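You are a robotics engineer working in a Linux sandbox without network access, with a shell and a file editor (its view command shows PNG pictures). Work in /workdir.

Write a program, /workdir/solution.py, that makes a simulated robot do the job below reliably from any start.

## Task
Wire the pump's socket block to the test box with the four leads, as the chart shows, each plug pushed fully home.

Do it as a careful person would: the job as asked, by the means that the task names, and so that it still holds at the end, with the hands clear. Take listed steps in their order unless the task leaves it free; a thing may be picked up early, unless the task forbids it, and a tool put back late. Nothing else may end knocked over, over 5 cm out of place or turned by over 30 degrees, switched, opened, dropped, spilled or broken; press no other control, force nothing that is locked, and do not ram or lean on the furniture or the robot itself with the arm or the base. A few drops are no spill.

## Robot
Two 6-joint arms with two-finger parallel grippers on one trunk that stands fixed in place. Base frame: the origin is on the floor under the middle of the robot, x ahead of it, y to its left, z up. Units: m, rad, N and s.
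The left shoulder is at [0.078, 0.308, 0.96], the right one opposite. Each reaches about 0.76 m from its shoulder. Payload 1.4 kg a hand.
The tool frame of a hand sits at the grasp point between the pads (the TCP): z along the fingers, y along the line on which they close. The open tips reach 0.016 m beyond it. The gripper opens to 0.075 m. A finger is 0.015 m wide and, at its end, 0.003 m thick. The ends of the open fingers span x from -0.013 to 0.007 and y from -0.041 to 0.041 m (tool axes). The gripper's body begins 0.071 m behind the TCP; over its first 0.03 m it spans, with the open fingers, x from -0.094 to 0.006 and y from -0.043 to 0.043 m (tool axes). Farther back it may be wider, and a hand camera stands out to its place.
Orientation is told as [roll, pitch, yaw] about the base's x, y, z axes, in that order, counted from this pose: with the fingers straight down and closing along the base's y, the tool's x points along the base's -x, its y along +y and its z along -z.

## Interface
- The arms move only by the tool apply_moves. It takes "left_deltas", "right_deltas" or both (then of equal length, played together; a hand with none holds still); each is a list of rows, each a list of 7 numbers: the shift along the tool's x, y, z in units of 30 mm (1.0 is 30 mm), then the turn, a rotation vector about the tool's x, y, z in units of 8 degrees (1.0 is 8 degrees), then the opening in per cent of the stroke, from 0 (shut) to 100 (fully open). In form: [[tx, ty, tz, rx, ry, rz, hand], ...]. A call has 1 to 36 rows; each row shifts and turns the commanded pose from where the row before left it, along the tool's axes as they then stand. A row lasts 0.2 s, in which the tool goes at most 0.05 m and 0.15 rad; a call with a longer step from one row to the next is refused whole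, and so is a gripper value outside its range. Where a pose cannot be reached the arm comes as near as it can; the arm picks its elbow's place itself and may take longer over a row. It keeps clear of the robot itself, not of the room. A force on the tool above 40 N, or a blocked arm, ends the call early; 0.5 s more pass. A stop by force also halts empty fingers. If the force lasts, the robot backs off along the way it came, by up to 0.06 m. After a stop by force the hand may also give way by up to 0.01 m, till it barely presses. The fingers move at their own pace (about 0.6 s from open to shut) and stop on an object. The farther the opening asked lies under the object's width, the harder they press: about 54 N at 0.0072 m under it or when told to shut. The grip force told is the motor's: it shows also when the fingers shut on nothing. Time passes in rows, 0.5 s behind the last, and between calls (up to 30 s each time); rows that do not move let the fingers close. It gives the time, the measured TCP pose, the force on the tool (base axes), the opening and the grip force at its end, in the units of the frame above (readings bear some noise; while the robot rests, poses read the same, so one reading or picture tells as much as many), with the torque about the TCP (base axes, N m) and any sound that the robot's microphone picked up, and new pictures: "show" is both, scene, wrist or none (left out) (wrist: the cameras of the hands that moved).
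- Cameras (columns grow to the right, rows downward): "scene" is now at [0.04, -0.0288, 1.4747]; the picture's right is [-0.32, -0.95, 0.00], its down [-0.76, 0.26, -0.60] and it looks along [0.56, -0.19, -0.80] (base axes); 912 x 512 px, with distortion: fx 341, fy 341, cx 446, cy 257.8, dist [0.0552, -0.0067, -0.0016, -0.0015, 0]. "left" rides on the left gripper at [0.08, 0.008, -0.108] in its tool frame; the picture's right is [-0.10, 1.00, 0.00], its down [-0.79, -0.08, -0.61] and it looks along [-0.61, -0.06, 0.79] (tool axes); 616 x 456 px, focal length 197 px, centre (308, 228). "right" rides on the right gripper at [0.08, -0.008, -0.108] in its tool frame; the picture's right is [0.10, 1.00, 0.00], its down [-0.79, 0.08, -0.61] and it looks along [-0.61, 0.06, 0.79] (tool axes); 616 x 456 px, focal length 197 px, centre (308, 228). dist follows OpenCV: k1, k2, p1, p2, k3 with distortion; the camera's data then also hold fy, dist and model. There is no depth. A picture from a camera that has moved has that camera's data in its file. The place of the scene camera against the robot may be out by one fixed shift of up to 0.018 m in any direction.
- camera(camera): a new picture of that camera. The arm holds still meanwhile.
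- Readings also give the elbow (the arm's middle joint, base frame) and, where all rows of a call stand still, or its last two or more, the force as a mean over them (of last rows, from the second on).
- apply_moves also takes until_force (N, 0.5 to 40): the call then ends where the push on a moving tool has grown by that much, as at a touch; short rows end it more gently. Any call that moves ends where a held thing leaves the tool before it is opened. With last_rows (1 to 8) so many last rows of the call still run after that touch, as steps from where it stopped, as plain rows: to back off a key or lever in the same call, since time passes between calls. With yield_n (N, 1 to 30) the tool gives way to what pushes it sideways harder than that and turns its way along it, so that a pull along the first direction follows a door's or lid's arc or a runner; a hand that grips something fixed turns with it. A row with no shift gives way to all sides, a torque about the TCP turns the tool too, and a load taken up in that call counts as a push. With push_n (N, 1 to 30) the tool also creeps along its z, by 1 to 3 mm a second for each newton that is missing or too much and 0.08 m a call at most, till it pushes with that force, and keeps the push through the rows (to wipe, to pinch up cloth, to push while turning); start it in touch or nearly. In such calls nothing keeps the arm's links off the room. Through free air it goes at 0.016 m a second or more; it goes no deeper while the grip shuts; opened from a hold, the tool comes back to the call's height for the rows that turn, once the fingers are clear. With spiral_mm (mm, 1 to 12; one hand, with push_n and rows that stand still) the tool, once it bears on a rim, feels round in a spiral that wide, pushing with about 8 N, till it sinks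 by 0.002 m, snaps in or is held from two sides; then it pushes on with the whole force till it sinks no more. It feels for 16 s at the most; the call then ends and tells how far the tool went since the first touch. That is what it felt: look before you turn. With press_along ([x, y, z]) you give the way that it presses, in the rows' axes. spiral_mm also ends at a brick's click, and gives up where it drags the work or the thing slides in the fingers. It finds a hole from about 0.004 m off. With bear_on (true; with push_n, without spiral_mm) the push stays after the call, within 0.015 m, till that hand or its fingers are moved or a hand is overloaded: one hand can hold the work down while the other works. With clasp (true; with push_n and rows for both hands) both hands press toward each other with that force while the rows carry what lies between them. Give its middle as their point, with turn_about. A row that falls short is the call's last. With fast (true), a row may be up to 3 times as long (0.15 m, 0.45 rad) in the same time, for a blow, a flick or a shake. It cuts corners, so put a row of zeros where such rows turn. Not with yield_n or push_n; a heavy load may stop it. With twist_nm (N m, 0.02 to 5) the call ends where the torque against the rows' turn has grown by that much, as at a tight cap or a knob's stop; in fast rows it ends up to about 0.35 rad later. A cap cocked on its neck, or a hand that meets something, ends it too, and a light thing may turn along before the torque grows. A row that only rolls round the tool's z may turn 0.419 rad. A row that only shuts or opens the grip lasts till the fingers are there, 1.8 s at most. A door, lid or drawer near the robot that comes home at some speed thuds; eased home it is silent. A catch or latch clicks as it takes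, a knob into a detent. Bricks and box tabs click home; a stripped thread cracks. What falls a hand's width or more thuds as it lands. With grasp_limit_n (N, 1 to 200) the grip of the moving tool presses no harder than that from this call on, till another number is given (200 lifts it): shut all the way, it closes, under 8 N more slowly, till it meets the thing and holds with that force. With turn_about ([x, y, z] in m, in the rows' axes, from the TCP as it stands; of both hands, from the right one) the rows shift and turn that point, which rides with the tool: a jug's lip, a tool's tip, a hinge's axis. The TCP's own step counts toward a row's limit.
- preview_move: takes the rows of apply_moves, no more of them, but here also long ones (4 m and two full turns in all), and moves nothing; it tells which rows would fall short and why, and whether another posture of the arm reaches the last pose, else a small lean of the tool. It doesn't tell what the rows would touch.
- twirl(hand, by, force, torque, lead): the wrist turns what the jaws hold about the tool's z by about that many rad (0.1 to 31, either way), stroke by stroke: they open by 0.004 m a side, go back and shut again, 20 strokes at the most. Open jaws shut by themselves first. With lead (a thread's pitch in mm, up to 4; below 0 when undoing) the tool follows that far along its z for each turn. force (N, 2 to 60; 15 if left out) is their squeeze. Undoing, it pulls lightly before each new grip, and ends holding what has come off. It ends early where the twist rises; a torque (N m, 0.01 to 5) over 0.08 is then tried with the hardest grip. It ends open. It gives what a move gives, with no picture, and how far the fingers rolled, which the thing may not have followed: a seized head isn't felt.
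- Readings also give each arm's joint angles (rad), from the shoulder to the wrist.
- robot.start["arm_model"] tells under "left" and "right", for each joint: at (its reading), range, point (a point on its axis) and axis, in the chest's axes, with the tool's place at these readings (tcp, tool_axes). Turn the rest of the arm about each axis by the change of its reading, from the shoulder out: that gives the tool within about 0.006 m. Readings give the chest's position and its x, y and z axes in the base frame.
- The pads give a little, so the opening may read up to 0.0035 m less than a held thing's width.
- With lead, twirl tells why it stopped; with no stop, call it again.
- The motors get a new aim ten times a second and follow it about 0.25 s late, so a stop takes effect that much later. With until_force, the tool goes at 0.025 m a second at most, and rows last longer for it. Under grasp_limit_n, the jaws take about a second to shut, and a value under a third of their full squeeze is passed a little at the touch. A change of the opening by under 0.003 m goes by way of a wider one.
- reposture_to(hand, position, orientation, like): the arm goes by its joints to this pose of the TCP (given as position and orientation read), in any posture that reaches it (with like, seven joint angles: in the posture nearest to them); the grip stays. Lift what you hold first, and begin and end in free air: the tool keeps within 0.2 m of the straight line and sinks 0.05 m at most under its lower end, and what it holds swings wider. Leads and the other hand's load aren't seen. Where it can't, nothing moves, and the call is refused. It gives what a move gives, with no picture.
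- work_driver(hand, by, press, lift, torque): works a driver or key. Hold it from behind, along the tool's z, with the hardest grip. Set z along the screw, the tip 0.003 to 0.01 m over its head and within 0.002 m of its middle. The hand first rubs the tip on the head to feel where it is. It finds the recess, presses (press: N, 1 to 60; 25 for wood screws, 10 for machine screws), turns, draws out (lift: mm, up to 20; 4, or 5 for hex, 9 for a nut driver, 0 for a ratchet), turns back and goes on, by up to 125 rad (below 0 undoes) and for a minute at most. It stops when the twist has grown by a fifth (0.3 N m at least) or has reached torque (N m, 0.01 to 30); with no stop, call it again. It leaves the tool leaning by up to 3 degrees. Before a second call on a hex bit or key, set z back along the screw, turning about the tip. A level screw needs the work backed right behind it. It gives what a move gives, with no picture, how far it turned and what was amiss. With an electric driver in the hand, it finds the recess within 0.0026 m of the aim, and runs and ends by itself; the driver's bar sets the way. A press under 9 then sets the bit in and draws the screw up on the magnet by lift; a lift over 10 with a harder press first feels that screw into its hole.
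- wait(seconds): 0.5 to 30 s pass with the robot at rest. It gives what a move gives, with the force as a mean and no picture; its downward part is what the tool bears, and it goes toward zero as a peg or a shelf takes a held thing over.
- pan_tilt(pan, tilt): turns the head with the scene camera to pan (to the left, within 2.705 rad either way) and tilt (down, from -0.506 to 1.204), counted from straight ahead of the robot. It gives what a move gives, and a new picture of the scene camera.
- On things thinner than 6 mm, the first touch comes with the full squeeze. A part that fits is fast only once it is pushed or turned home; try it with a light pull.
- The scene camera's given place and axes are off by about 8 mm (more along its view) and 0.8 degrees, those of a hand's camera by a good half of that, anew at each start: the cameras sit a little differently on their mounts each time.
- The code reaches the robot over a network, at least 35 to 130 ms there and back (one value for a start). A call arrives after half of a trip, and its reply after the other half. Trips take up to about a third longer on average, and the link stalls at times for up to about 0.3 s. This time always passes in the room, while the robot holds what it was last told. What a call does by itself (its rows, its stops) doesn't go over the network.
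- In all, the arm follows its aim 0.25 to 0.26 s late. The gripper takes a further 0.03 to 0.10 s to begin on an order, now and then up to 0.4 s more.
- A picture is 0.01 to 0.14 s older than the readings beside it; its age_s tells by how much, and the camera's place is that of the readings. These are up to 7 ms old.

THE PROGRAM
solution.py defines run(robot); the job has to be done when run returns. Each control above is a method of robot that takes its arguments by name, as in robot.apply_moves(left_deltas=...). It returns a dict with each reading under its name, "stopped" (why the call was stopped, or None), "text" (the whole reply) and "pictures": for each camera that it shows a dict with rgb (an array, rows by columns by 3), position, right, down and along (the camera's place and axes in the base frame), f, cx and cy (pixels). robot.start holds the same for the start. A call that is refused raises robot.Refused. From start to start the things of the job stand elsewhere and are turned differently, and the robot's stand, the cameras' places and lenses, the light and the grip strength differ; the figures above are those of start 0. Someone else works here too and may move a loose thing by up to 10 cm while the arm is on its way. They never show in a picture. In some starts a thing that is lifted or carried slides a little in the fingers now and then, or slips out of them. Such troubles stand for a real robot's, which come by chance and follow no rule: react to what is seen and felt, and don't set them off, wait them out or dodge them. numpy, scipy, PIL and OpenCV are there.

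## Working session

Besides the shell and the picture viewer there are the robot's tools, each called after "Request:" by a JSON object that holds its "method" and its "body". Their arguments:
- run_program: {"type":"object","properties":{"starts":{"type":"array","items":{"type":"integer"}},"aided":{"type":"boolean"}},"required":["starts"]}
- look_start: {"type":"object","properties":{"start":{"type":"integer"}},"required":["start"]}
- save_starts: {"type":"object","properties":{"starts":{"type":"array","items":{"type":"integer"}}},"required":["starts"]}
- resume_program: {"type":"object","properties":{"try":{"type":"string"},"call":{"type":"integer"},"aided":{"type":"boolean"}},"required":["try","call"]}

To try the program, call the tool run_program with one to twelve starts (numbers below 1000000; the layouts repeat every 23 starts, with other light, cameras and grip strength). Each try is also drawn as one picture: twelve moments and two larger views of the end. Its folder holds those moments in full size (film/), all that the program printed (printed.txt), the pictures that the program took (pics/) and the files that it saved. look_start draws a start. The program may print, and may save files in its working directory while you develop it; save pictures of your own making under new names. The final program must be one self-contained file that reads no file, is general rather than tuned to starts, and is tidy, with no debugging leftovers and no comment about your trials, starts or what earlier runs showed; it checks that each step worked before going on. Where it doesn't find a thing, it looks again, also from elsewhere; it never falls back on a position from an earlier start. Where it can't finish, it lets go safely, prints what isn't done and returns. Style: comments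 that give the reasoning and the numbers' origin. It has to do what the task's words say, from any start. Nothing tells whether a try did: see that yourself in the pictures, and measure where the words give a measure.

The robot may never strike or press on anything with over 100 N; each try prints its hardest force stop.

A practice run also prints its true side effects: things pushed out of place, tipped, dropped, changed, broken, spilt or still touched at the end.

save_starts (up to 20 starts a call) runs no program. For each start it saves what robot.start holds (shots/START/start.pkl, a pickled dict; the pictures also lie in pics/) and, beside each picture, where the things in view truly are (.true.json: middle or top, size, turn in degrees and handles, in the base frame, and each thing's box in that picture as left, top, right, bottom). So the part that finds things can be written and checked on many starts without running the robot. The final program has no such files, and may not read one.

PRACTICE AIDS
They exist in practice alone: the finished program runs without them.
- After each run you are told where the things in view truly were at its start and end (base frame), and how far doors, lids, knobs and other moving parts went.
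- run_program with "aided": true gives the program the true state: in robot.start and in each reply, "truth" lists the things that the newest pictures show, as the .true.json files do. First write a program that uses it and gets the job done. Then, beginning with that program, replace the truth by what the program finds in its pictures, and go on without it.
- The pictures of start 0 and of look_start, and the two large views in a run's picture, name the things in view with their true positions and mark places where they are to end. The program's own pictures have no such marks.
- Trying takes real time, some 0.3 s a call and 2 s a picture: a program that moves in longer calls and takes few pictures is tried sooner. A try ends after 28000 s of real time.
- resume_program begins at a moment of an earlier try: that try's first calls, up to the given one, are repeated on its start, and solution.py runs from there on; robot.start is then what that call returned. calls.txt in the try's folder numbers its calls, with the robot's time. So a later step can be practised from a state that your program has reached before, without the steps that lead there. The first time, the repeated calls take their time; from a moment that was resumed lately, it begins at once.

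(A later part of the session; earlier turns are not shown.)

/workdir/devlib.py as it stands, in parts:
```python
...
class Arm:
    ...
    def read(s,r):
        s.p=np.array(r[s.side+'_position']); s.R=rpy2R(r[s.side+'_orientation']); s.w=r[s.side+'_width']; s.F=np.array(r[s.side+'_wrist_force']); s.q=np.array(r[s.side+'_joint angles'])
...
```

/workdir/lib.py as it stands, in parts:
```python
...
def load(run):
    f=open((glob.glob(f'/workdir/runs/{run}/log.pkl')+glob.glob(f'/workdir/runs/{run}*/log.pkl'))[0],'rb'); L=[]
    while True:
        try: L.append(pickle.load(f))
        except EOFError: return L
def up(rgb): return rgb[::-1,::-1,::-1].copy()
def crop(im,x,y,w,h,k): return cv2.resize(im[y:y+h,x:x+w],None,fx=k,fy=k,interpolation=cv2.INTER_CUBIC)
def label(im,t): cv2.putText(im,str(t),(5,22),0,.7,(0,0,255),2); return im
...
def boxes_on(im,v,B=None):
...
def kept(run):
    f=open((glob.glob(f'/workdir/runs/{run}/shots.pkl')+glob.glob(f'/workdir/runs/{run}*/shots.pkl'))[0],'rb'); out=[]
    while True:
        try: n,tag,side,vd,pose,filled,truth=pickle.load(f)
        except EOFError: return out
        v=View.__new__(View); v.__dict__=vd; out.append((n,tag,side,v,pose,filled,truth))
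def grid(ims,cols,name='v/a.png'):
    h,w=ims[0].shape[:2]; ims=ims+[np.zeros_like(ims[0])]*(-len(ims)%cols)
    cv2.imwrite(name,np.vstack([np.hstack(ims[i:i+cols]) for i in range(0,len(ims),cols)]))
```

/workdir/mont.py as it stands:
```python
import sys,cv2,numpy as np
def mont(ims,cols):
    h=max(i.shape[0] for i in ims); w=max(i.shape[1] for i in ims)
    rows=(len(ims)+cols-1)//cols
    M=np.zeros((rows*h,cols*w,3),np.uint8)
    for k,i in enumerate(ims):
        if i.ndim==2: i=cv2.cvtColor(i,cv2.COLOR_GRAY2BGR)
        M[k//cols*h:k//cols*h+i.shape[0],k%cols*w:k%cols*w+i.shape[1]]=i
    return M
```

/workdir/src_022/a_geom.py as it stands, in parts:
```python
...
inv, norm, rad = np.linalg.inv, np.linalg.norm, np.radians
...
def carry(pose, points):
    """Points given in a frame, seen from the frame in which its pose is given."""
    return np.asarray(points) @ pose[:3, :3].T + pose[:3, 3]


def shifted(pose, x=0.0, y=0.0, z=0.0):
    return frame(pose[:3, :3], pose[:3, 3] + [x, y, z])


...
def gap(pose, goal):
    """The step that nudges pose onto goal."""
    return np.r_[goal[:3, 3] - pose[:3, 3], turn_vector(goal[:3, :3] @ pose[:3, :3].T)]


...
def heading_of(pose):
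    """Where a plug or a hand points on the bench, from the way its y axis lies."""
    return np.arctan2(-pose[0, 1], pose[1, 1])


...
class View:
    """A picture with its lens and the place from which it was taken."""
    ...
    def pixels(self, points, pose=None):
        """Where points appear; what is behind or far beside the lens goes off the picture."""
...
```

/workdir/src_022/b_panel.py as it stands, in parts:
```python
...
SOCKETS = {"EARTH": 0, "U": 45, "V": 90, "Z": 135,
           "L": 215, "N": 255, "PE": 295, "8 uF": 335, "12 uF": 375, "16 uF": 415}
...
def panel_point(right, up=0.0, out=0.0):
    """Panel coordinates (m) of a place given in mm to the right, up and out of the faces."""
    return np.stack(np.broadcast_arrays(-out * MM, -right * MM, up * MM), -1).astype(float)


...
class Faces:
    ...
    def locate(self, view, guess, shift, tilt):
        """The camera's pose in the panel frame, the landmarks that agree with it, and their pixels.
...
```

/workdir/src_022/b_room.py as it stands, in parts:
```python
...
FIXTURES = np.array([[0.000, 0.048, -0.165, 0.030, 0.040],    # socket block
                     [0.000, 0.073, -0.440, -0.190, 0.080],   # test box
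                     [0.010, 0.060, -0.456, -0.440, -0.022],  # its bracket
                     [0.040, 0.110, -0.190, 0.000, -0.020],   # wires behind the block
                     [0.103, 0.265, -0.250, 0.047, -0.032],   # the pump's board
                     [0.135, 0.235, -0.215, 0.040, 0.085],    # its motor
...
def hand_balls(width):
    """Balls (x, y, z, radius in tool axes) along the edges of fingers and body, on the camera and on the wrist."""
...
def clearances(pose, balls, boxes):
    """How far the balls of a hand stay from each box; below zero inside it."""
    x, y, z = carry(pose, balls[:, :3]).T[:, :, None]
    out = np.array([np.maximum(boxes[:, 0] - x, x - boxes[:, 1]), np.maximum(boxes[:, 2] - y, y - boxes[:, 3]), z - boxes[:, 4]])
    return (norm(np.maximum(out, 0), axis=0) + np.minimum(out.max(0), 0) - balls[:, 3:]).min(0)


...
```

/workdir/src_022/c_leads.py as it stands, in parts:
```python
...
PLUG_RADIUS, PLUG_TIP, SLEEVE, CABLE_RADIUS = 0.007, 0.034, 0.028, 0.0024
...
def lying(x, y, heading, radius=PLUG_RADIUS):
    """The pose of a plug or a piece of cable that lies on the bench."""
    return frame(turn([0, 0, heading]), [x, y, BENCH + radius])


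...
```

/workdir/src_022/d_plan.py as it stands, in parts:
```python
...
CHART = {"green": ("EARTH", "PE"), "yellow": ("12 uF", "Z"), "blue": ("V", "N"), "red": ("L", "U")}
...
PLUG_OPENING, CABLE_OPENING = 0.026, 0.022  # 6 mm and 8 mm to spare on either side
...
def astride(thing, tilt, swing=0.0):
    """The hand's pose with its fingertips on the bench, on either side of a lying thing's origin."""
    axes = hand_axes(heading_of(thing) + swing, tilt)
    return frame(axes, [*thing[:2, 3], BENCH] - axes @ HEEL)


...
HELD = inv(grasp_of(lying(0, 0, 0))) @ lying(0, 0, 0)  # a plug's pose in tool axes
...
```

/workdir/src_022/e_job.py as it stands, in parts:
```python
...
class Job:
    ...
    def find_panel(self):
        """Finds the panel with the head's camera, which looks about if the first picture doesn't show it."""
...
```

```bash
cd /workdir; awk '($1>=148 && $1<=180)||($1>=628 && $1<=800)' runs/022_start12/notes.txt | grep -v -e seen -e '!' | sed 's/cmd-pos \[[^]]*\]//' | cut -c1-130
```

```text
149    carried True pos [-87.1   0.1  54.2]   F [-3.1  2.8  0.7] w 0.0127 sq 52.8
153       align 20 [-0.2 -0.6  0.9 -0.3 -0.   0. ]
153    in hand [ 0.5 -3.7  0.4] 0.59 ahead -1.2 true (-41.0,-1.9,9.0 t101) rel (7.6,0.7,1.9)
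157       before [-8.   1.5  4.7]
159       creep [-8.1 -0.9  3.3]
160       align 16 [-0.3  1.1 -1.2  0.1  0.2  0.1]
160    touch [-8.5  0.4  1.3] true (-29.0,1.3,4.0 t100) rel (8.2,0.8,1.3)
162       slide [-8.9 -1.  -2.8]
163       slide [-7.6 -0.6 -7.3]
164       slide [-7.2  0.3 -9.2]
167       align 15 [-1.  -0.6  0.9  0.1  0.1 -0.1]
167    8 N [-5.1  0.6 -7.4] true (-26.0,1.1,-5.0 t102) rel (7.9,0.8,1.8)
169    f 17 pos [-40.9  -0.3   6. ]   F [-0.5 -1.   1.3] w 0.0127 sq 53.1
171    f 20 pos [-40.5   0.2   6.3]   F [-0.9 -0.9  1.3] w 0.0127 sq 53.3
173    f 22 pos [-40.2   0.5   7. ]   F [ 0.4 -2.1  0.2] w 0.0127 sq 53.0
175    f 24 pos [-40.5   0.7   6.8]   F [-0.5 -0.6  0.2] w 0.0127 sq 52.4
177    f 24 pos [-39.9   0.7   7.3]   F [ 0.  -0.4  0.6] w 0.0127 sq 53.2
179       align 16 [ 0.5 -0.1  0.1 -0.1 -0.   0.1]
179    pressed [ 7.2  0.6 -6.7] False
628    carried True pos [-91.8 -44.   42.2]   F [-0.5 -1.2  2.3] w 0.0118 sq 52.7
632       align 8 [-1.9  1.1  0.6  0.1  0.1  0.4]
632    in hand [-3.2  2.2 -7.2] 0.80 ahead -0.9 true (-54.0,-44.0,11.0 t92) rel (-3.9,1.2,5.0)
637       before [-5.9 -3.7  4.6]
640       creep [2.1 0.4 7.6]
641       align 7 [ 0.5 -1.3  0.7 -0.1  0.2  0.1]
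641    touch [ 2.5 -0.7  7.7] true (-30.0,-45.0,7.0 t92) rel (-3.5,0.9,4.6)
642       slide [ 2.2 -5.2 -3.1]
643       slide [ 3.8 -6.8 -9.6]
646       align 3 [-3.   1.  -2.   0.  -0.   0.5]
646    8 N [  5.1  -7.5 -11.1] true (-30.0,-50.1,-14.0 t92) rel (-6.2,2.8,2.7)
648    f 17 pos [-36.6 -50.5  -6.4]   F [1.4 3.4 0.3] w 0.0118 sq 52.7
650    f 20 pos [-36.3 -51.   -7.6]   F [ 0.9  2.6 -0.8] w 0.0118 sq 52.8
652    f 22 pos [-29.6 -58.5  -6. ]   F [-24.5  -4.5   2.2] w 0.0118 sq 53.2
654    f 24 pos [-35.9 -52.6  -7.7]   F [-1.8  0.  -0.2] w 0.0118 sq 53.4
656    f 24 pos [-36.1 -54.8  -8.3]   F [-1.   2.8 -0.2] w 0.0117 sq 53.3
658       align 3 [ 1.1  1.7 -0.8 -0.1  0.  -0.5]
658    pressed [  1.9 -18.2 -19.9] False
661       align 4 [ 0.  -0.9 -1.4 -0.2  0.  -0.2]
661    in hand [-3.5  1.7 -8.4] 0.82 ahead -0.9 true (-48.0,-50.9,-1.0 t92) rel (-3.4,-0.2,2.7)
665       before [-2.8  0.   9.4]
668       creep [ 2.9 -3.5  7.6]
669       align 7 [-0.4  1.   0.3  0.1  0.1  0.1]
669    touch [ 2.5 -2.1  7.6] true (-30.0,-46.0,7.0 t91) rel (-3.6,1.1,4.9)
671       slide [ 3.5 -4.3  2.4]
672       slide [ 3.5 -7.  -5.8]
673       slide [  3.   -6.  -14.3]
676       align 3 [-2.3  0.4 -1.8  0.  -0.1  0.3]
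676    8 N [  4.4  -8.2 -16.5] true (-30.0,-51.0,-20.0 t92) rel (-5.6,2.2,2.6)
679       align 6 [ 0.4 -1.6 -1.  -0.3  0.2 -0.3]
679    in hand [-3.1  2.2 -7.5] 0.82 ahead -0.9 true (-45.0,-54.9,2.0 t93) rel (-3.8,0.9,4.0)
683       before [-2.7  0.3  7. ]
686       creep [ 4.3 -4.5  5.3]
687       creep [ 4.7 -3.4  5. ]
688       align 6 [-2.2  1.9 -0.   0.1 -0.2  0.5]
688    touch [ 2.5 -0.1  5.6] true (-30.0,-44.0,4.0 t92) rel (-3.6,1.4,4.4)
690       slide [2.1 1.2 0.1]
691       slide [ 2.6  0.3 -2.1]
692       slide [ 2.9  1.4 -2.1]
695       align 6 [ 0.2 -0.6 -0.8  0.  -0.1  0. ]
695    8 N [ 3.3  0.5 -0.4] true (-29.0,-43.0,-2.0 t92) rel (-3.5,1.5,4.6)
698       align 7 [ 2.1 -1.  -0.2 -0.2 -0.1 -0.5]
698    in hand [-3.2  1.6 -7.2] 0.80 ahead -0.9 true (-44.0,-44.0,4.0 t94) rel (-4.0,0.5,5.2)
702       before [-3.7 -2.9  7.6]
704       creep [ 2.5 -3.9  9. ]
705       align 5 [ 0.2  0.4  1.6  0.3 -0.   0.2]
705    touch [ 2.7 -2.9 10.7] true (-30.0,-47.0,10.0 t92) rel (-3.7,1.0,4.0)
706       slide [ 3.8 -8.6 -1.6]
707       slide [  4.6 -11.2  -8. ]
710       align 3 [-3.1  1.7 -1.9  0.  -0.   0.5]
710    8 N [  5.6 -12.8 -11.6] true (-30.0,-54.1,-14.0 t92) rel (-6.7,4.0,2.5)
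712    f 17 pos [-35.9 -55.6  -5.8]   F [-0.1  2.4 -0.8] w 0.0117 sq 52.7
714    f 20 pos [-30.7 -61.7  -4.4]   F [-21.8  -4.2   1.3] w 0.0117 sq 52.5
716    f 22 pos [-35.4 -56.6  -6. ]   F [-0.8  2.5 -0.2] w 0.0117 sq 53.4
718    f 24 pos [-29.2 -63.8  -4. ]   F [-24.3  -4.6   0.7] w 0.0117 sq 53.2
719    f 24 pos [-35.  -58.1  -6. ]   F [-1.5  0.4 -1.3] w 0.0117 sq 53.2
721       align 3 [ 1.9  2.1  0.3 -0.1 -0.  -0.5]
721    pressed [  0.9 -17.1 -13.8] False
721    PUT BACK
726    carried True pos [ -93.5 -572.1   28.1]   F [-0.1  1.2  1.9] w 0.0117 sq 53.2
732 == red U
734 view right (-20,-585,200 h-0)
735    orders [1.5] [1.5] []
735    drag 1.5 (-86,-530,-25 h-69) (-126,-530,-25 h-35) -> (-91,-559,-38 h-45)
735    truth (-17,-214,0 h0 t90) (-73,-570,-35 h-84 t94)
735   do fit_plug 0.00 right ['(-77,-574,-38 h-81)', '(-78,-565,-26 h-81)']
738    hover (-75,-577,-38 h-81) 0.83 truth (-17,-214,0 h0 t90) (-73,-570,-35 h-84 t94)
740    near pos [ -75.6 -567.1  -10.3]  goal-pos [-0.9  0.1  0.5  0.3 -0.1  0.2] F [-0.2  2.   1.9] w 0.0265 sq 0.1
741    down pos [ -76.4 -566.9  -26.2]  goal-pos [-0.1 -0.1  0.4  0.  -0.1  0.1] F [0.2 2.7 7.2] w 0.0263 sq 0.1
742    shut pos [ -75.5 -567.   -26.1]   F [-2.3  1.1  6.2] w 0.0113 sq 53.2
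747    carried True pos [-91.  -40.7  41.6]   F [ 1.1 -0.9  2.5] w 0.0113 sq 53.3
752       align 7 [-1.8  0.8  0.3  0.1  0.2  0.3]
752    in hand [-2.4  2.  -6.4] 0.85 ahead -0.2 true (-51.0,-40.6,12.0 t96) rel (-2.1,1.0,3.9)
756       before [-6.9 -1.2  0.2]
759       creep [2.4 5.4 5.3]
760       creep [2.5 4.7 4.1]
761       align 5 [-1.  -0.8 -0.8 -0.1 -0.1  0.3]
761    touch [1.5 4.8 3.6] true (-30.0,-39.6,2.0 t95) rel (-1.9,1.0,4.3)
763       slide [ 0.5  1.1 -6.8]
766       align 5 [-0.5  0.3 -0.   0.1  0.   0.2]
766    8 N [ 1.7  0.4 -5.6] true (-30.0,-43.6,-7.0 t95) rel (-2.1,1.1,4.2)
769       align 6 [ 1.2 -1.2 -0.5 -0.3 -0.1 -0.5]
769    in hand [-2.5  1.7 -7. ] 0.84 ahead -0.2 true (-47.0,-48.3,-4.0 t96) rel (-1.3,1.4,4.6)
774       before [-2.6  2.1  8.7]
778       creep [2.  4.5 7.4]
779       creep [2.1 2.7 5.5]
780       align 5 [-0.8  0.9  0.1  0.2 -0.1  0.3]
780    touch [1.3 4.5 5.9] true (-30.0,-39.6,5.0 t95) rel (-1.8,1.3,4.7)
782       slide [ 3.1  0.3 -3. ]
783       slide [ 3.   1.4 -3.3]
786       align 6 [-0.5  1.1  0.3  0.  -0.   0. ]
786    8 N [ 5.9 -0.3 -1. ] true (-25.0,-43.4,-3.0 t96) rel (-1.4,1.6,4.1)
788    f 17 pos [-27.4 -48.6   7.2]   F [-18.1  -5.8  -3.2] w 0.0113 sq 53.5
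790    f 20 pos [-30.3 -42.9   5.6]   F [0.4 3.1 0.3] w 0.0113 sq 52.6
792    f 22 pos [-30.3 -42.8   5.3]   F [1.  3.6 0.3] w 0.0113 sq 53.2
794    f 24 pos [-23.2 -51.2   6.7]   F [-25.1  -4.1   2.7] w 0.0113 sq 53.2
796    f 24 pos [-26.7 -43.5   5.3]   F [0.  1.5 0. ] w 0.0113 sq 52.9
798       align 6 [ 1.2 -1.1  0.9 -0.2 -0.1 -0.1]
798    pressed [12.9 -0.1 -0.6] True
```

```bash
cd /workdir; cat > t45.py <<'E'
from lib import *
ims=[]
for run,ns in (('022_start12',[153,204,270,576,632,822]),('022_start17',None)):
    for n,tag,side,v,pose,filled,truth in kept(run):
        if tag.startswith('insert') and (ns is None or n in ns) and len(ims)<12:
            c=v.pixels(carry(pose@HELD,[0,0,0])); c=np.array([616,456])-c
            ims.append(label(crop(up(v.rgb),int(c[0])-45,int(c[1])-50,90,100,4),f'{run[9:]} {n}'))
grid(ims,4)
E
python3 t45.py
```

```text
(no output)
```

View /workdir/v/a.png

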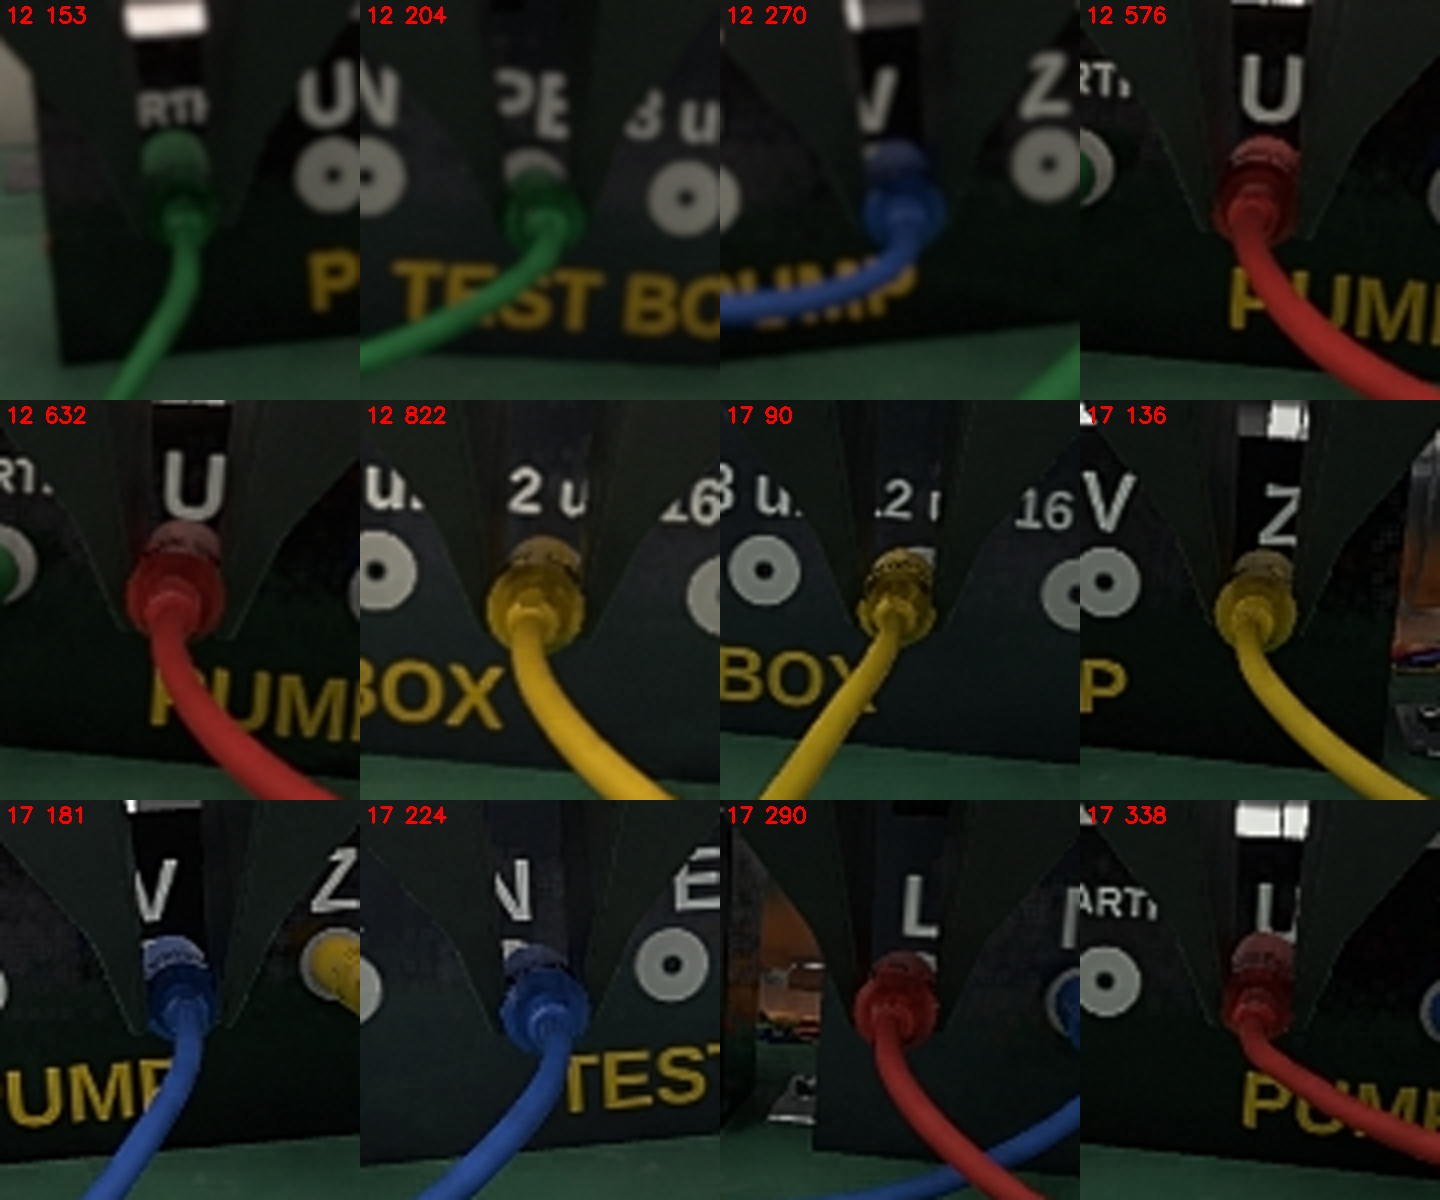

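```bash
cd /workdir; cat > t46.py <<'E'
from lib import *
import re
def tplug(t,y0):
    h=rad(t['yaw']+90); e=rad(t['tilt']-90); d=np.array([np.cos(e)*np.cos(h),np.cos(e)*np.sin(h),np.sin(e)])
    if d[0]<0: d=-d
    return np.array(t['centre'])-[.491,y0,.785],d
def y0_of(L):
    T=[r['truth'] for n,kw,r in L if r.get('truth')]
    for tr in T[::-1]:
        ys=[t['centre'][1] for t in tr if t['name']=='green plug' and abs(t['centre'][0]-.483)<.003 and abs(t['centre'][2]-.785)<.003]
        if len(ys)==2: return round(max(ys)*200)/200
def vec(l): return np.array([float(v) for v in l.split('[')[1].split(']')[0].split()])
if __name__=='__main__':
  for d in sorted(glob.glob(f'runs/{sys.argv[1]}_*')):
    run=d[5:]; L=load(run); y0=y0_of(L); N=open(d+'/notes.txt').read().split('\n'); cur=None; tries=[]
    for l in N:
        m=re.match(r'(\d+) == (\w+) (.*)',l)
        if m: colour,socket=m[2],m[3]
        if ' do fit' in l: side=l.split()[4]
        if 'in hand' in l: cur=dict(c=colour,s=socket,side=side,n=int(l.split()[0]),slip=vec(l),ag=l.split(']')[1].split()[0],path=[],ok=False); tries.append(cur)
        if cur is not None and re.match(r'\d+\s+(before|touch|slide|8 N)',l) and socket in SOCKETS:
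            i=int(l.split()[0]); T=[tplug(t,y0) for t in L[i][2]['truth'] if t['name']==colour+' plug'] if L[i][2].get('truth') else []
            if not T: T=[tplug(t,y0) for t in L[i-1][2].get('truth',[]) if t['name']==colour+' plug']
            if T:
                s=panel_point(SOCKETS[socket]); c,dd=min(T,key=lambda x:norm(x[0]-s)); tip=(c+.026*dd-s)*1000
                cur['path'].append('%s(%.0f,%.1f,%.1f)'%(l.split()[1][0],tip[0]-4,tip[1],tip[2])); cur['pitch']=np.degrees(np.arcsin(dd[2])); 
        if 'pressed' in l and cur is not None: cur['ok']='True' in l; cur['pr']=l.split('pressed')[1]
    for t in tries:
        if not t['ok'] or len(sys.argv)>2: print(run[9:],t['n'],t['c'],t['s'],t['side'][0],t['slip'],t['ag'],'up %.0f'%t.get('pitch',99),' '.join(t['path']),t.get('pr',''))
    print('   ',run,len(tries),sum(t['ok'] for t in tries))
E
python3 t46.py 022
```

```text
    022_start1 8 8
10 457 red L r [-2.3  1.  -7.1] 0.82 up 0 b(-5,-0.0,2.0) t(-0,4.5,1.5) s(-0,-0.0,-5.5) s(-0,-2.0,-12.0) 8(-0,-2.0,-12.0) 
10 550 red U r [-0.5  0.1 -7.4] 0.81 up 2 b(-1,0.5,5.9) t(2,-0.5,-0.1) s(3,0.5,-0.1) 8(4,0.5,-0.1) 
    022_start10 10 8
    022_start11 8 8
12 153 green EARTH l [ 0.5 -3.7  0.4] 0.59 up 12 b(-0,1.0,11.0) t(1,-0.4,8.5) s(1,0.0,6.0) s(1,-1.0,1.0) s(1,-1.0,-0.6) 8(3,0.0,0.4)  [ 7.2  0.6 -6.7] False
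12 518 red L r [-0.2  1.3 -3.8] 0.70 up -5 b(-0,0.4,3.3) t(3,-0.1,-0.3) s(3,-0.1,-0.3) s(4,0.9,-0.3) 8(4,-0.1,-0.3) 
12 576 red U r [  0.3  -0.  -10.6] 0.84 up 99  
12 632 red U r [-3.2  2.2 -7.2] 0.80 up 2 b(-8,-4.5,2.9) t(-0,-0.5,7.9) s(-0,-4.5,-3.1) s(-0,-5.0,-10.1) 8(-0,-5.1,-13.1)  [  1.9 -18.2 -19.9] False
12 661 red U r [-3.5  1.7 -8.4] 0.82 up 2 b(-5,0.5,8.9) t(-0,-1.5,7.5) s(-0,-3.5,1.9) s(-0,-7.0,-6.1) s(-0,-6.0,-15.1) 8(-0,-6.5,-19.1) 
12 679 red U r [-3.1  2.2 -7.5] 0.82 up 2 b(-4,1.5,8.4) t(-0,0.5,4.9) s(1,1.5,0.9) s(1,1.5,-1.1) s(1,1.5,-1.1) 8(1,1.5,-1.1) 
12 698 red U r [-3.2  1.6 -7.2] 0.80 up 2 b(-6,-2.5,8.9) t(-0,-2.5,10.9) s(-0,-6.5,-1.1) s(-0,-7.5,-7.1) 8(-0,-9.1,-13.1)  [  0.9 -17.1 -13.8] False
12 752 red U r [-2.4  2.  -6.4] 0.85 up 5 b(-8,-3.9,0.3) t(-0,3.1,4.3) s(-0,0.1,-3.7) 8(-0,-0.9,-4.7) 
    022_start12 15 7
14 153 green PE l [-1.1 -2.6  2.9] 0.72 up 0 b(-0,0.5,9.5) t(-0,1.5,6.5) s(-0,2.0,4.5) s(-0,2.0,-3.5) 8(-0,1.5,-4.0) 
14 218 yellow 12 uF r [-1.3 -1.4 -6.4] 0.87 up 0 b(-2,-0.5,3.0) t(2,-0.5,-0.5) s(3,-0.5,0.0) 8(4,-0.5,0.0) 
    022_start14 10 8
16 321 blue V l [-1.   1.6 -8.1] 0.80 up 1 b(-5,3.0,-1.0) t(1,1.0,0.0) s(3,0.0,0.5) s(4,0.0,-0.1) 8(7,0.0,-0.5)  [12.3  0.1  3.6] False
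16 369 blue N l [-0.4 -0.  -3.7] 0.78 up -1 b(-4,2.5,3.0) t(-0,-0.9,2.5) s(1,-1.5,-1.0) s(1,-1.5,-2.0) 8(1,-1.5,-1.5) 
16 384 blue N l [-0.1  0.9  7.5] 0.86 up -4 b(-6,3.2,7.2) t(-0,-2.3,9.7) s(-0,0.2,3.2) s(1,-1.8,-2.8) s(3,-2.8,-4.3) 8(7,-2.8,-3.8)  [ 9.4  0.7 -3.5] False
    022_start16 9 6
17 338 red U r [  0.1  -0.3 -11.4] 0.83 up 99  
17 506 green PE l [-0.2 -2.2  1.5] 0.69 up 3 b(-0,3.0,7.9) t(-0,3.0,4.9) s(-0,3.5,-0.1) 8(-0,3.5,-2.6) 
    022_start17 10 8
    022_start3 8 8
4 195 green PE l [ 0.5 -4.4  5.5] 0.60 up 0 b(-1,4.5,8.0) t(-0,7.0,2.0) s(-0,4.0,-1.0) s(-0,0.0,-5.0) 8(-0,-1.0,-6.0) 
4 348 yellow Z r [-1.7 -1.3 -5.8] 0.80 up -2 b(-2,1.9,5.1) t(3,-0.1,-0.4) s(4,0.5,0.1) 8(5,0.5,0.1) 
    022_start4 10 8
    022_start41 8 8
6 153 green PE l [ 0.7 -4.3  4.3] 0.67 up 0 b(-0,2.5,6.5) t(-0,2.5,4.5) s(-0,3.0,-1.5) s(-0,-0.0,-6.0) 8(-0,-0.5,-7.0) 
    022_start6 9 8
7 339 blue V l [-0.8  2.6 -8.9] 0.89 up 3 b(-5,1.0,-1.5) t(1,-0.5,-0.5) s(1,-0.0,-1.1) s(1,-0.0,-1.1) s(1,-0.0,-1.1) s(1,-0.0,-1.1) s(1,-0.0,-1.1) s(1,-0.0,-1.1) s(1,-0.0,-1.1) s(1,-0.0,-0.6) 8(1,-0.0,-0.6) 
7 502 red L r [ 0.4  0.8 -9.6] 0.73 up 1 b(-0,3.8,-2.5) t(-0,-0.6,-4.0) s(-0,-1.1,-6.5) s(-0,-0.1,-11.5) 8(-0,-0.1,-11.5) 
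    022_start7 10 8
```

```bash
cd /workdir; cat > t47.py <<'E'
from lib import *
# jumps of plugs while both grippers are open & empty
for d in sorted(glob.glob(f'runs/{sys.argv[1]}_*')):
    L=load(d[5:]); last={}; held=0
    for i,(n,kw,r) in enumerate(L):
        if 'left_width' in r and (min(r['left_width'],r['right_width'])<.018): held=i
        for c in CHART:
            T=[np.array(t['centre']) for t in r.get('truth',[]) if t['name']==c+' plug']
            if len(T)==2:
                if c in last and held<last[c][0]-3:
                    P=last[c][1]; dist=min(max(norm(T[0]-P[0]),norm(T[1]-P[1])),max(norm(T[0]-P[1]),norm(T[1]-P[0])))
                    if dist>.012: print(d[5:],c,last[c][0],i,'%.0f'%(dist*1000),P[0],P[1],'->',T[0],T[1])
                last[c]=(i,T)
E
python3 t47.py 022;python3 t47.py 021; awk '($1>=335 && $1<=410)' runs/022_start16/notes.txt | grep -v -e seen  | sed 's/cmd-pos \[[^]]*\]//' | cut -c1-130; grep -B12 -A12 'passed its limit' runs/022_start4/notes.txt | sed 's/cmd-pos \[[^]]*\]//' | cut -c1-150;  grep -B6 -A6 'something outside' runs/022_*/notes.txt | sed 's/cmd-pos \[[^]]*\]//' | cut -c6-170
```

```text
021_start18 blue 175 176 25 [0.46 0.16 0.78] [ 0.49 -0.14  0.76] -> [0.46 0.16 0.78] [ 0.49 -0.12  0.75]
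021_start18 blue 488 489 18 [0.46 0.14 0.8 ] [ 0.4  -0.11  0.75] -> [0.46 0.13 0.8 ] [ 0.4  -0.09  0.75]
021_start19 red 488 489 12 [ 0.48 -0.18  0.79] [ 0.43 -0.47  0.75] -> [ 0.48 -0.18  0.79] [ 0.42 -0.46  0.75]
335       align 17 [-0.7 -0.4  0.4  0.2  0.1 -0.1]
335    8 N [6.3 0.3 3.7] true (-23.0,-95.8,-1.0 t91) rel (-2.9,-5.6,1.3)
337    f 17 pos [-23.6 -88.3  10.3]   F [-16.3   2.1  -2.1] w 0.0123 sq 50.9
339    f 20 pos [-19.9 -87.5  10.6]   F [-24.8   7.3  -0.5] w 0.0123 sq 50.6
340    f 22 pos [-19.  -86.9  10.8]   F [-27.1   4.9   1.5] w 0.0123 sq 51.3
341    f 24 pos [-18.3 -86.6  11.1]   F [-29.9   5.2   0.4] w 0.0123 sq 51.0
342       ! ['stopped in row 2 (left hand): the arm was blocked; the commanded pose is now the measured one']
342    f 24 pos [-22.5 -88.6  10.8]   F [-1.8  1.8  0.7] w 0.0123 sq 51.3
344       align 17 [-0.7 -0.6 -0.5 -0.1 -0.2 -0.2]
344    pressed [12.3  0.1  3.6] False
347 == blue N
350 view left (60,195,130 h-35)
351    orders [0.] [0.] []
351    truth (-16,-96,0 h-1 t90) (144,207,-39 h-141 t90)
351   do fit_plug 0.00 left ['(127,206,-38 h40)', '(119,199,-26 h40)']
354    hover (129,204,-38 h40) 0.85 truth (-16,-96,0 h-1 t90) (144,207,-39 h-141 t90)
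356    near pos [121.4 196.4  -7.7]  goal-pos [ 0.3  1.2 -2.1 -0.1  0.2 -0.2] F [-0.6 -0.2  2.5] w 0.0259 sq 0.1
357    down pos [122.6 195.5 -25.1]  goal-pos [-0.9  2.1 -0.7 -0.3  0.2  0.1] F [-2.5 -0.1  5.5] w 0.0262 sq 0.0
358    shut pos [122.2 197.2 -25.1]   F [-1.5 -0.3  5.6] w 0.0116 sq 51.1
365    carried True pos [ -83.6 -257.    50.4]   F [ 0.9 -0.4  2.2] w 0.0116 sq 51.3
369       align 16 [-1.3  0.5  0.7 -0.   0.2 -0.2]
369    in hand [-0.4 -0.  -3.7] 0.78 ahead -0.2 true (-34.0,-259.1,9.0 t91) rel (16.5,-5.9,0.1)
370       before [-4.3  1.2  4.8]
373       creep [-0.  -3.   4.2]
374       creep [ 0.3 -2.7  4.4]
375       align 11 [-0.6  1.3 -0.6  0.1  0.  -0.2]
375    touch [-0.4 -1.9  4.1] true (-14.0,-261.1,3.0 t91) rel (16.1,-6.0,0.1)
377       slide [-1.5  0.1 -1.2]
378       slide [-0.9  0.4 -1.7]
381       align 10 [-1.9 -0.7 -0.2  0.1 -0.  -0.3]
381    8 N [ 0.6  0.3 -0.2] true (-13.0,-261.9,-1.0 t91) rel (16.1,-6.0,1.0)
384       align 11 [ 3.6  0.9 -0.7 -0.1 -0.1  0.4]
384    in hand [-0.1  0.9  7.5] 0.86 ahead -0.2 true (-30.0,-256.9,2.0 t91) rel (15.7,-5.6,0.5)
389       before [-5.7  0.7  7.7]
392       creep [ 1.2 -5.1  8.8]
393       creep [ 0.9 -4.7  8.2]
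394       align 12 [-1.2 -0.7  1.7 -0.2  0.1 -0.1]
394    touch [-0.4 -6.5  9. ] true (-14.0,-261.5,12.0 t95) rel (16.0,-6.2,0.4)
395       slide [-0.6 -0.6  3.1]
396       slide [-0.6  0.3 -2.9]
397       slide [ 1.8  0.1 -4.4]
400       align 10 [-1.9 -0.1 -0.8  0.2  0.1 -0.3]
400    8 N [ 6.3  0.7 -3.5] true (-7.0,-262.3,-2.0 t94) rel (16.4,-6.6,0.5)
402    f 17 pos [ -29.9 -247.3    6.1]   F [-18.9   7.6   0.7] w 0.0116 sq 51.1
404       ! ['stopped in row 2 (left hand): the arm was blocked; the commanded pose is now the measured one']
404    f 20 pos [ -34.1 -250.8    6.5]   F [-2.1  0.8  1.8] w 0.0116 sq 51.1
406       ! ['stopped in row 8 (left hand): the arm was blocked; the commanded pose is now the measured one']
406    f 22 pos [ -34.4 -251.1    6.4]   F [-2.2  1.4  0.8] w 0.0116 sq 51.3
408       ! ['stopped in row 8 (left hand): the arm was blocked; the commanded pose is now the measured one']
408    f 24 pos [ -33.3 -250.8    6.6]   F [-2.9  2.1  0.6] w 0.0116 sq 51.4
410       ! ['stopped in row 8 (left hand): the arm was blocked; the commanded pose is now the measured one']
410    f 24 pos [ -33.5 -251.     6.6]   F [-2.2  1.4  1.4] w 0.0116 sq 51.0
551 == red U
554 view right (-20,-585,200 h-0)
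555    seen red (127,-520,-38 h-37) 0.85 38 doubt 0.0
555    seen red (-82,-314,-38 h81) 0.39 32 doubt 6.9
555    seen red (-78,-259,-38 h86) 0.35 38 doubt 7.9
555    orders [3.2] [inf] []
555    drag 4.5 (-41,-435,-25 h-1) (-78,-420,-25 h-1) -> (95,-501,-38 h-29)
555    truth (137,-529,-38 h144 t90) (-16,-215,0 h0 t90)
555   do drag 1.31 right ['(-38,-435,-43 h-26)', '(-41,-435,-25 h-1)', '(-78,-420,-25 h-1)']
559    profile [ 0.   0.   0.   0.   0.   0.   0.   0.5  4.4  9.2 10.  10.   8.6  4.2  0.5  0.   0.   0.   0. ]
561    near pos [ -40.2 -433.4   -6.5]  goal-pos [ 0.1 -0.5 -2.6 -0.  -0.2 -0. ] F [-3.5 -2.1  6.1] w 0.0217 sq 0.1
562    down pos [ -35.1 -433.2   -9.9]  goal-pos [ -4.9  -0.7 -15.2  -0.9   2.7  -0.8] F [-22.2  -1.6  20.5] w 0.0216 sq 0.1
563       ! ['stopped in row 1 (right hand): the force on the tool passed its limit at 40 N (the readings are from after the stop); the commanded pose
563    pinched pos [ -34.6 -433.3   -9. ]   F [-4.4  1.3  2.6] w 0.0001 sq 0.3
563    dragged pos [ -34.6 -433.3   -9. ]   F [-4.4  1.3  2.6] w 0.0001 sq 0.3
566 == red U
569 view right (-100,-455,140 h-0)
570    seen red (127,-523,-38 h-37) 0.85 38 doubt 0.0
570    seen red (-75,-312,-38 h-99) 0.38 11 doubt 7.2
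570    seen red (-50,-201,-38 h64) 0.38 38 doubt 7.3
570    orders [3.2] [inf] []
570    drag 6.0 (-40,-436,-25 h-1) (-105,-409,-25 h-1) -> (68,-490,-38 h-27)
570    truth (137,-529,-38 h144 t90) (-16,-215,0 h0 t90)
572 view right (-20,-585,200 h-0)
573    seen red (126,-521,-38 h-36) 0.86 38 doubt 0.0
022_start16/notes.txt-163       align 17 [-2.8 -0.4 -0.6  0.2  0.1 -0.3]
022_start16/notes.txt-163    8 N [-0.9  0.4 -1.3] true (-26.0,-300.8,0.0 t91) rel (4.1,-5.2,1.1)
022_start16/notes.txt-165       ! ['stopped in row 4 (left hand): the arm was blocked; the commanded pose is now the measured one']
022_start16/notes.txt-165    f 17 pos [ -37.3 -287.3    6.9]   F [-0.7  0.2  0.8] w 0.0115 sq 51.0
022_start16/notes.txt-167       ! ['heard: snap', 'stopped in row 8 (left hand): the arm was blocked; the commanded pose is now the measured one']
022_start16/notes.txt-167    f 20 pos [ -32.2 -287.3    6.4]   F [-1.  -0.3 -0.3] w 0.0115 sq 51.0
022_start16/notes.txt:169       ! ['stopped in row 8 (left hand): the arm was blocked (hand on something outside); the commanded pose is now the measured one']
022_start16/notes.txt-169    f 22 pos [ -31.1 -287.3    7.1]   F [-3.4  2.2  1.2] w 0.0115 sq 50.6
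022_start16/notes.txt-171       align 17 [ 2.5  1.1  0.6 -0.2 -0.1  0.2]
022_start16/notes.txt-171    pressed [13.8  0.5 -1.1] True
022_start16/notes.txt-174 == yellow 12 uF
022_start16/notes.txt-179 view right (-100,-455,140 h-0)
022_start16/notes.txt-180    seen yellow (188,-516,-38 h20) 0.85 6 doubt 0.0
```

```bash
cd /workdir; cat > t48.py <<'E'
from lib import *
for d in sorted(glob.glob(f'runs/022_*')):
    L=load(d[5:])
    for i,(n,kw,r) in enumerate(L):
        if 'heard' in r['text'] and n!='apply_moves': print(d,i,n,r['text'][:300])
L=load('022_start16')
for i in range(336,343): print(i,L[i][0],[l for l in L[i][2]['text'].split('\n') if not l.startswith(('left','right','chest','head '))], [t['centre'] for t in L[i][2].get('truth',[]) if t['name']=='blue plug'])
print(L[344][2]['text'])
E
python3 t48.py; grep -h ' n [0-9]' runs/022_*/notes.txt | cut -c1-170; grep -h ' align' runs/022_*/notes.txt | awk '{print $3}' | sort -n | uniq -c | tr '\n' ';'
```

```text
336 preview_move ['every row is in reach'] [[0.476, -0.055, 0.784], [0.629, 0.243, 0.746]]
337 apply_moves ['time: 456.6', 'stops so far: 7'] [[0.481, -0.055, 0.785], [0.629, 0.243, 0.746]]
338 preview_move ['every row is in reach'] [[0.483, -0.055, 0.785], [0.629, 0.243, 0.746]]
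339 apply_moves ['time: 457.9', 'stops so far: 7'] [[0.483, -0.055, 0.785], [0.629, 0.243, 0.746]]
340 apply_moves ['time: 458.9', 'stops so far: 7'] [[0.483, -0.055, 0.785], [0.629, 0.243, 0.746]]
341 apply_moves ['time: 460.0', 'stops so far: 7'] [[0.483, -0.055, 0.785], [0.629, 0.243, 0.746]]
342 apply_moves ['time: 461.6', 'stops so far: 8', 'stopped in row 2 (left hand): the arm was blocked; the commanded pose is now the measured one'] [[0.483, -0.055, 0.785], [0.629, 0.243, 0.746]]
taken
31 right n 8 [ -2.  -21.8   1.2 -10.1  -8.3   0.6   3.8   0.7  -0.4 -62.3   5.7  15.8  -2.3  12.4   0.7] [ 1.1 -0.5  3.4 -0.1  0.5 -0.2]
63 left n 8 [ 25.3  10.8  -3.3  11.6  -5.5  -3.   -6.8 -11.7   8.9  26.5  -8.2  35.6   4.9   8.2  -0.1] [0.7 0.3 6.9 0.6 0.3 0.2]
31 right n 8 [ 19.9 -10.7  -0.3   0.9 -15.7   9.4   0.7 -14.5  12.8 -37.6  35.3   8.8  -4.6   7.2   5.8] [-2.4 -0.3  3.3 -0.2  0.   0.1]
63 left n 8 [  4.8 -10.7   2.8  -3.9  -1.8 -12.4   8.   -1.2   8.9 -42.4  21.6 -74.6   0.4  14.6   1.8] [-0.2 -0.7 -0.3 -0.   0.6  0.3]
31 right n 8 [ 54.1  11.1  -1.5   0.7 -28.9  16.4 -13.1   1.1  16.  -15.6  13.8 -37.3  -8.7  10.4   3.6] [ 10.4   4.5 -10.3  -0.8   0.5   0.2]
63 left n 8 [-18.3  -0.7   1.    3.1  14.7  -8.3  18.8  -4.    3.  -59.2  12.  -31.   -0.5  13.   -1.9] [ 6.4 -3.3 -3.2  0.2  0.4  0.2]
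31 right n 8 [ 41.4  -5.   -4.3  -3.4 -16.1   7.  -13.4  -5.2   8.6  59.3  -3.  -12.7  -6.9  12.3  -0.1] [-8.8  2.3 15.  -0.7  0.8  0. ]
87 left n 10 [ -6.8   5.7  -4.3  15.2  17.5 -12.1  17.7 -42.1  20.   76.6  46.  -49.   -7.8   8.    7.6] [ 6.6 -0.6 -2.3 -0.5  0.   0.8]
31 right n 8 [ 12.1  11.2   3.3   1.3 -13.9  16.7   9.2  -1.5   4.6 -47.3  22.9 -19.3   4.1   7.2   0.2] [ 4.1  1.6  3.1  0.1  0.3 -0.1]
63 left n 8 [ 10.7   1.   -6.6   2.3  -1.6  -0.7  -3.5 -11.3   5.4  -5.4 -22.3 -12.7   1.9   6.5  -2.8] [ 8.6  1.9 -8.6  0.8  0.1  0.1]
31 right n 8 [ 16.4 -13.8   0.3  -4.2  -6.6  -2.7  -9.5 -10.7   4.6 -38.9 -41.3  -6.    2.1  -0.2   3.3] [-1.   3.6  1.3  0.2 -0.3  0.1]
60 left n 8 [  8.    4.4  -1.5   9.5   0.1  -3.7   1.7 -22.2  15.5   0.6  32.6 -35.    9.3  -1.5  -3.2] [-2.   8.1  3.   0.9 -0.4  0. ]
31 right n 8 [ 16.3 -19.3   0.7  -4.4  -5.8  -3.6  -9.6  -8.3   5.3 -29.5 -11.9  48.3   0.7   8.2  -5.9] [ 5.7  0.9 -0.8 -0.2  0.4 -0.3]
63 left n 8 [ 24.4   6.9  -4.4  10.8 -10.7  -7.8  -2.   -8.6  11.5  34.9   9.7 -59.1   9.2   9.5   2. ] [-3.9  2.   5.2  0.6  0.2  0.3]
31 right n 8 [ 22.2 -10.9  -5.6 -13.9  -7.4  -2.  -11.6 -11.    7.2  54.2 -62.   27.9  -9.1   1.8  -0.1] [ 5.2 -1.3  2.8 -1.2 -0.2  0.1]
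63 left n 8 [ -6.5  19.1   4.7  17.6 -10.2   9.   -1.2  -8.1  15.  -21.7 -20.4 -11.    8.4  12.3  -2.1] [4.  3.6 2.2 0.5 0.3 0.3]
31 right n 8 [ 17.9 -31.6   1.8  -5.5 -13.5   7.6   2.1  -6.8  19.1 -50.8  22.2  24.1  -4.1  11.2   1.6] [ 8.8 -5.6 -2.1 -0.5  0.7 -0. ]
63 left n 8 [  7.9   7.3  -7.3  13.7   7.2  -4.    3.9 -26.8  11.3  38.1  23.   10.3   6.    5.3  -0.8] [ 0.2  2.2 -0.6  0.1  0.3  0. ]
31 right n 6 [ 23.6 -13.1  -4.7  -8.8 -26.    4.5  -4.5  -7.3  15.1  -9.9 -56.3  50.9  -0.4  12.1   4.3] [-7.4 -2.9  7.5 -0.4  0.6 -0. ]
63 left n 8 [-12.1  10.6   4.8   7.8  10.1  -3.9  12.9  -9.5  14.1 -15.4  53.8  26.7  -5.1   7.   -4.1] [ 1.3  4.7  1.9  0.1 -0.1 -0.2]
31 right n 8 [ -1.  -15.4   0.3  -0.9 -13.5  -3.8  -2.2  -5.7   0.5 -60.1   6.1  19.6  -3.6   8.9   3.4] [ 4.9  3.3 -8.  -0.3  0.3 -0.2]
63 left n 8 [ 21.9  -6.   -1.   -1.2   3.1 -20.4   8.8 -13.2  10.1  45.7  51.4 -85.5  -7.2   6.4  -0.1] [ 5.6  4.3 -3.1 -0.   0.3 -0.1]
31 right n 8 [ 22.1  -4.6  -0.9   1.5 -10.2   8.3  -2.6  -4.6   2.8  58.   24.6 -40.7   4.9   9.5  -3.1] [-0.2 -3.6  1.6 -0.3  0.2  0. ]
63 left n 8 [ -3.2   2.2   0.6   5.1  -6.   -2.1   4.6  -6.6  10.5  -8.  -21.1   1.8  -0.8   7.9   1.4] [-1.2 -0.8  7.9  0.2  0.1 -0. ]
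      5 3;      4 4;     11 5;     34 6;     20 7;      7 8;      8 9;     10 10;      9 11;     30 12;     27 13;     32 14;     49 15;     62 16;     46 17;     47 18;     27 19;     18 20;     17 21;      6 22;
```

```bash
cd /workdir; cat > t49.py <<'E'
from lib import *
import lib,re; exec(open("dev.py").read(),lib.__dict__); from lib import *; Job.sight=lib._sight
lib.note=print
run,side=sys.argv[1:3]
L=load(run)
class R: start=L[0][2]
J=Job(R); J.find_panel(); print('scene panel',J.panel[:3,3]*1000,np.degrees(heading_of(J.panel)))
ims=[]
for f in sorted(glob.glob(f'runs/{run}/pics/*_{side}.png'))[1:17]:
    d=json.load(open(f[:-3]+'json')); d['rgb']=cv2.imread(f)[...,::-1]
    v=View(d); v.pose=inv(J.panel)@v.pose
    res=[]
    for dx in (0,.025,-.025,.05):
        p,m,s=J.faces.locate(v,shifted(v.pose,x=dx),.03,.06); res.append((len(m),(gap(v.pose,p)*K6).round(0).tolist() if len(m) else None))
    print(f[-12:],[r[0] for r in res],max(res,key=lambda r:r[0])[1])
    ims.append(up(boxes_on(d['rgb'].copy(),v,FIXTURES[:2])))
grid(ims[:6],3)
E
python3 t49.py 022_start12 left; python3 t49.py 022_start41 right | head -9; cat > t50.py <<'E'
from lib import *
for tilt in (10,20,35):
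  for sw in (-25,0):
    hand=astride(lying(-.038,-.435,0,CABLE_RADIUS),rad(tilt),rad(sw))
    print(tilt,sw,(hand[:3,3]*1000).round(),clearances(hand,hand_balls(CABLE_OPENING),FIXTURES[1:2])*1000)
L=load('022_start4'); print(L[562][2]['right_orientation'],L[562][2]['right_position'],L[562][2]['right_joint angles'])
E
python3 t50.py
```

```text
match 0.90
scene panel [508.3 128.5 785. ] -0.371603582552986
049_left.png [20, 20, 20, 20] [16.0, 7.0, -1.0, 8.0, 1.0, -3.0]
053_left.png [21, 21, 21, 0] [13.0, 1.0, -12.0, 8.0, 0.0, -3.0]
056_left.png [24, 24, 19, 19] [16.0, 6.0, -15.0, 8.0, 1.0, -1.0]
060_left.png [24, 24, 24, 0] [13.0, 5.0, -9.0, 8.0, 2.0, -2.0]
063_left.png [24, 24, 24, 0] [13.0, 4.0, -2.0, 8.0, 2.0, -2.0]
067_left.png [6, 0, 7, 0] [10.0, 0.0, -1.0, 6.0, 2.0, -4.0]
070_left.png [5, 0, 5, 0] [13.0, 1.0, -2.0, 6.0, 2.0, -3.0]
074_left.png [6, 6, 0, 0] [17.0, -4.0, -8.0, 5.0, 2.0, -2.0]
078_left.png [24, 24, 24, 0] [15.0, 7.0, -4.0, 8.0, 1.0, -3.0]
081_left.png [19, 19, 19, 0] [13.0, 1.0, -11.0, 8.0, 0.0, -3.0]
085_left.png [23, 23, 0, 23] [16.0, 6.0, -15.0, 8.0, 1.0, -1.0]
089_left.png [24, 24, 24, 0] [13.0, 5.0, -9.0, 8.0, 2.0, -2.0]
092_left.png [25, 25, 25, 0] [13.0, 4.0, -2.0, 8.0, 2.0, -2.0]
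096_left.png [6, 0, 6, 0] [11.0, -1.0, 1.0, 6.0, 2.0, -3.0]
099_left.png [5, 0, 5, 0] [13.0, 1.0, -1.0, 6.0, 2.0, -3.0]
103_left.png [6, 6, 0, 0] [16.0, -4.0, -7.0, 5.0, 2.0, -2.0]
match 0.85
scene panel [490.1 139.1 785. ] 0.46468543332051065
08_right.png [21, 21, 21, 5] [5.0, -1.0, -2.0, 3.0, 1.0, -1.0]
12_right.png [12, 12, 12, 0] [5.0, -4.0, 0.0, 3.0, 2.0, -1.0]
15_right.png [21, 21, 21, 0] [5.0, -4.0, 2.0, 3.0, 2.0, 1.0]
19_right.png [22, 22, 22, 0] [6.0, -0.0, 0.0, 4.0, 1.0, 1.0]
23_right.png [22, 22, 13, 0] [8.0, 1.0, -3.0, 4.0, -0.0, 0.0]
27_right.png [11, 11, 0, 0] [5.0, 3.0, -5.0, 4.0, -0.0, -2.0]
30_right.png [8, 8, 8, 0] [4.0, 6.0, -5.0, 4.0, -0.0, -2.0]
10 -25 [ -33. -437.  -26.] [-18.14]
10 0 [ -32. -435.  -26.] [-24.11]
20 -25 [ -36. -436.  -25.] [-14.78]
20 0 [ -36. -435.  -25.] [-10.33]
35 -25 [ -41. -434.  -25.] [3.04]
35 0 [ -41. -435.  -25.] [8.4]
[0.033, -0.623, 0.009] [0.4623, -0.3478, 0.7662] [-0.157, 0.52, 0.0, 2.217, -0.208, 1.442, -0.134]
```

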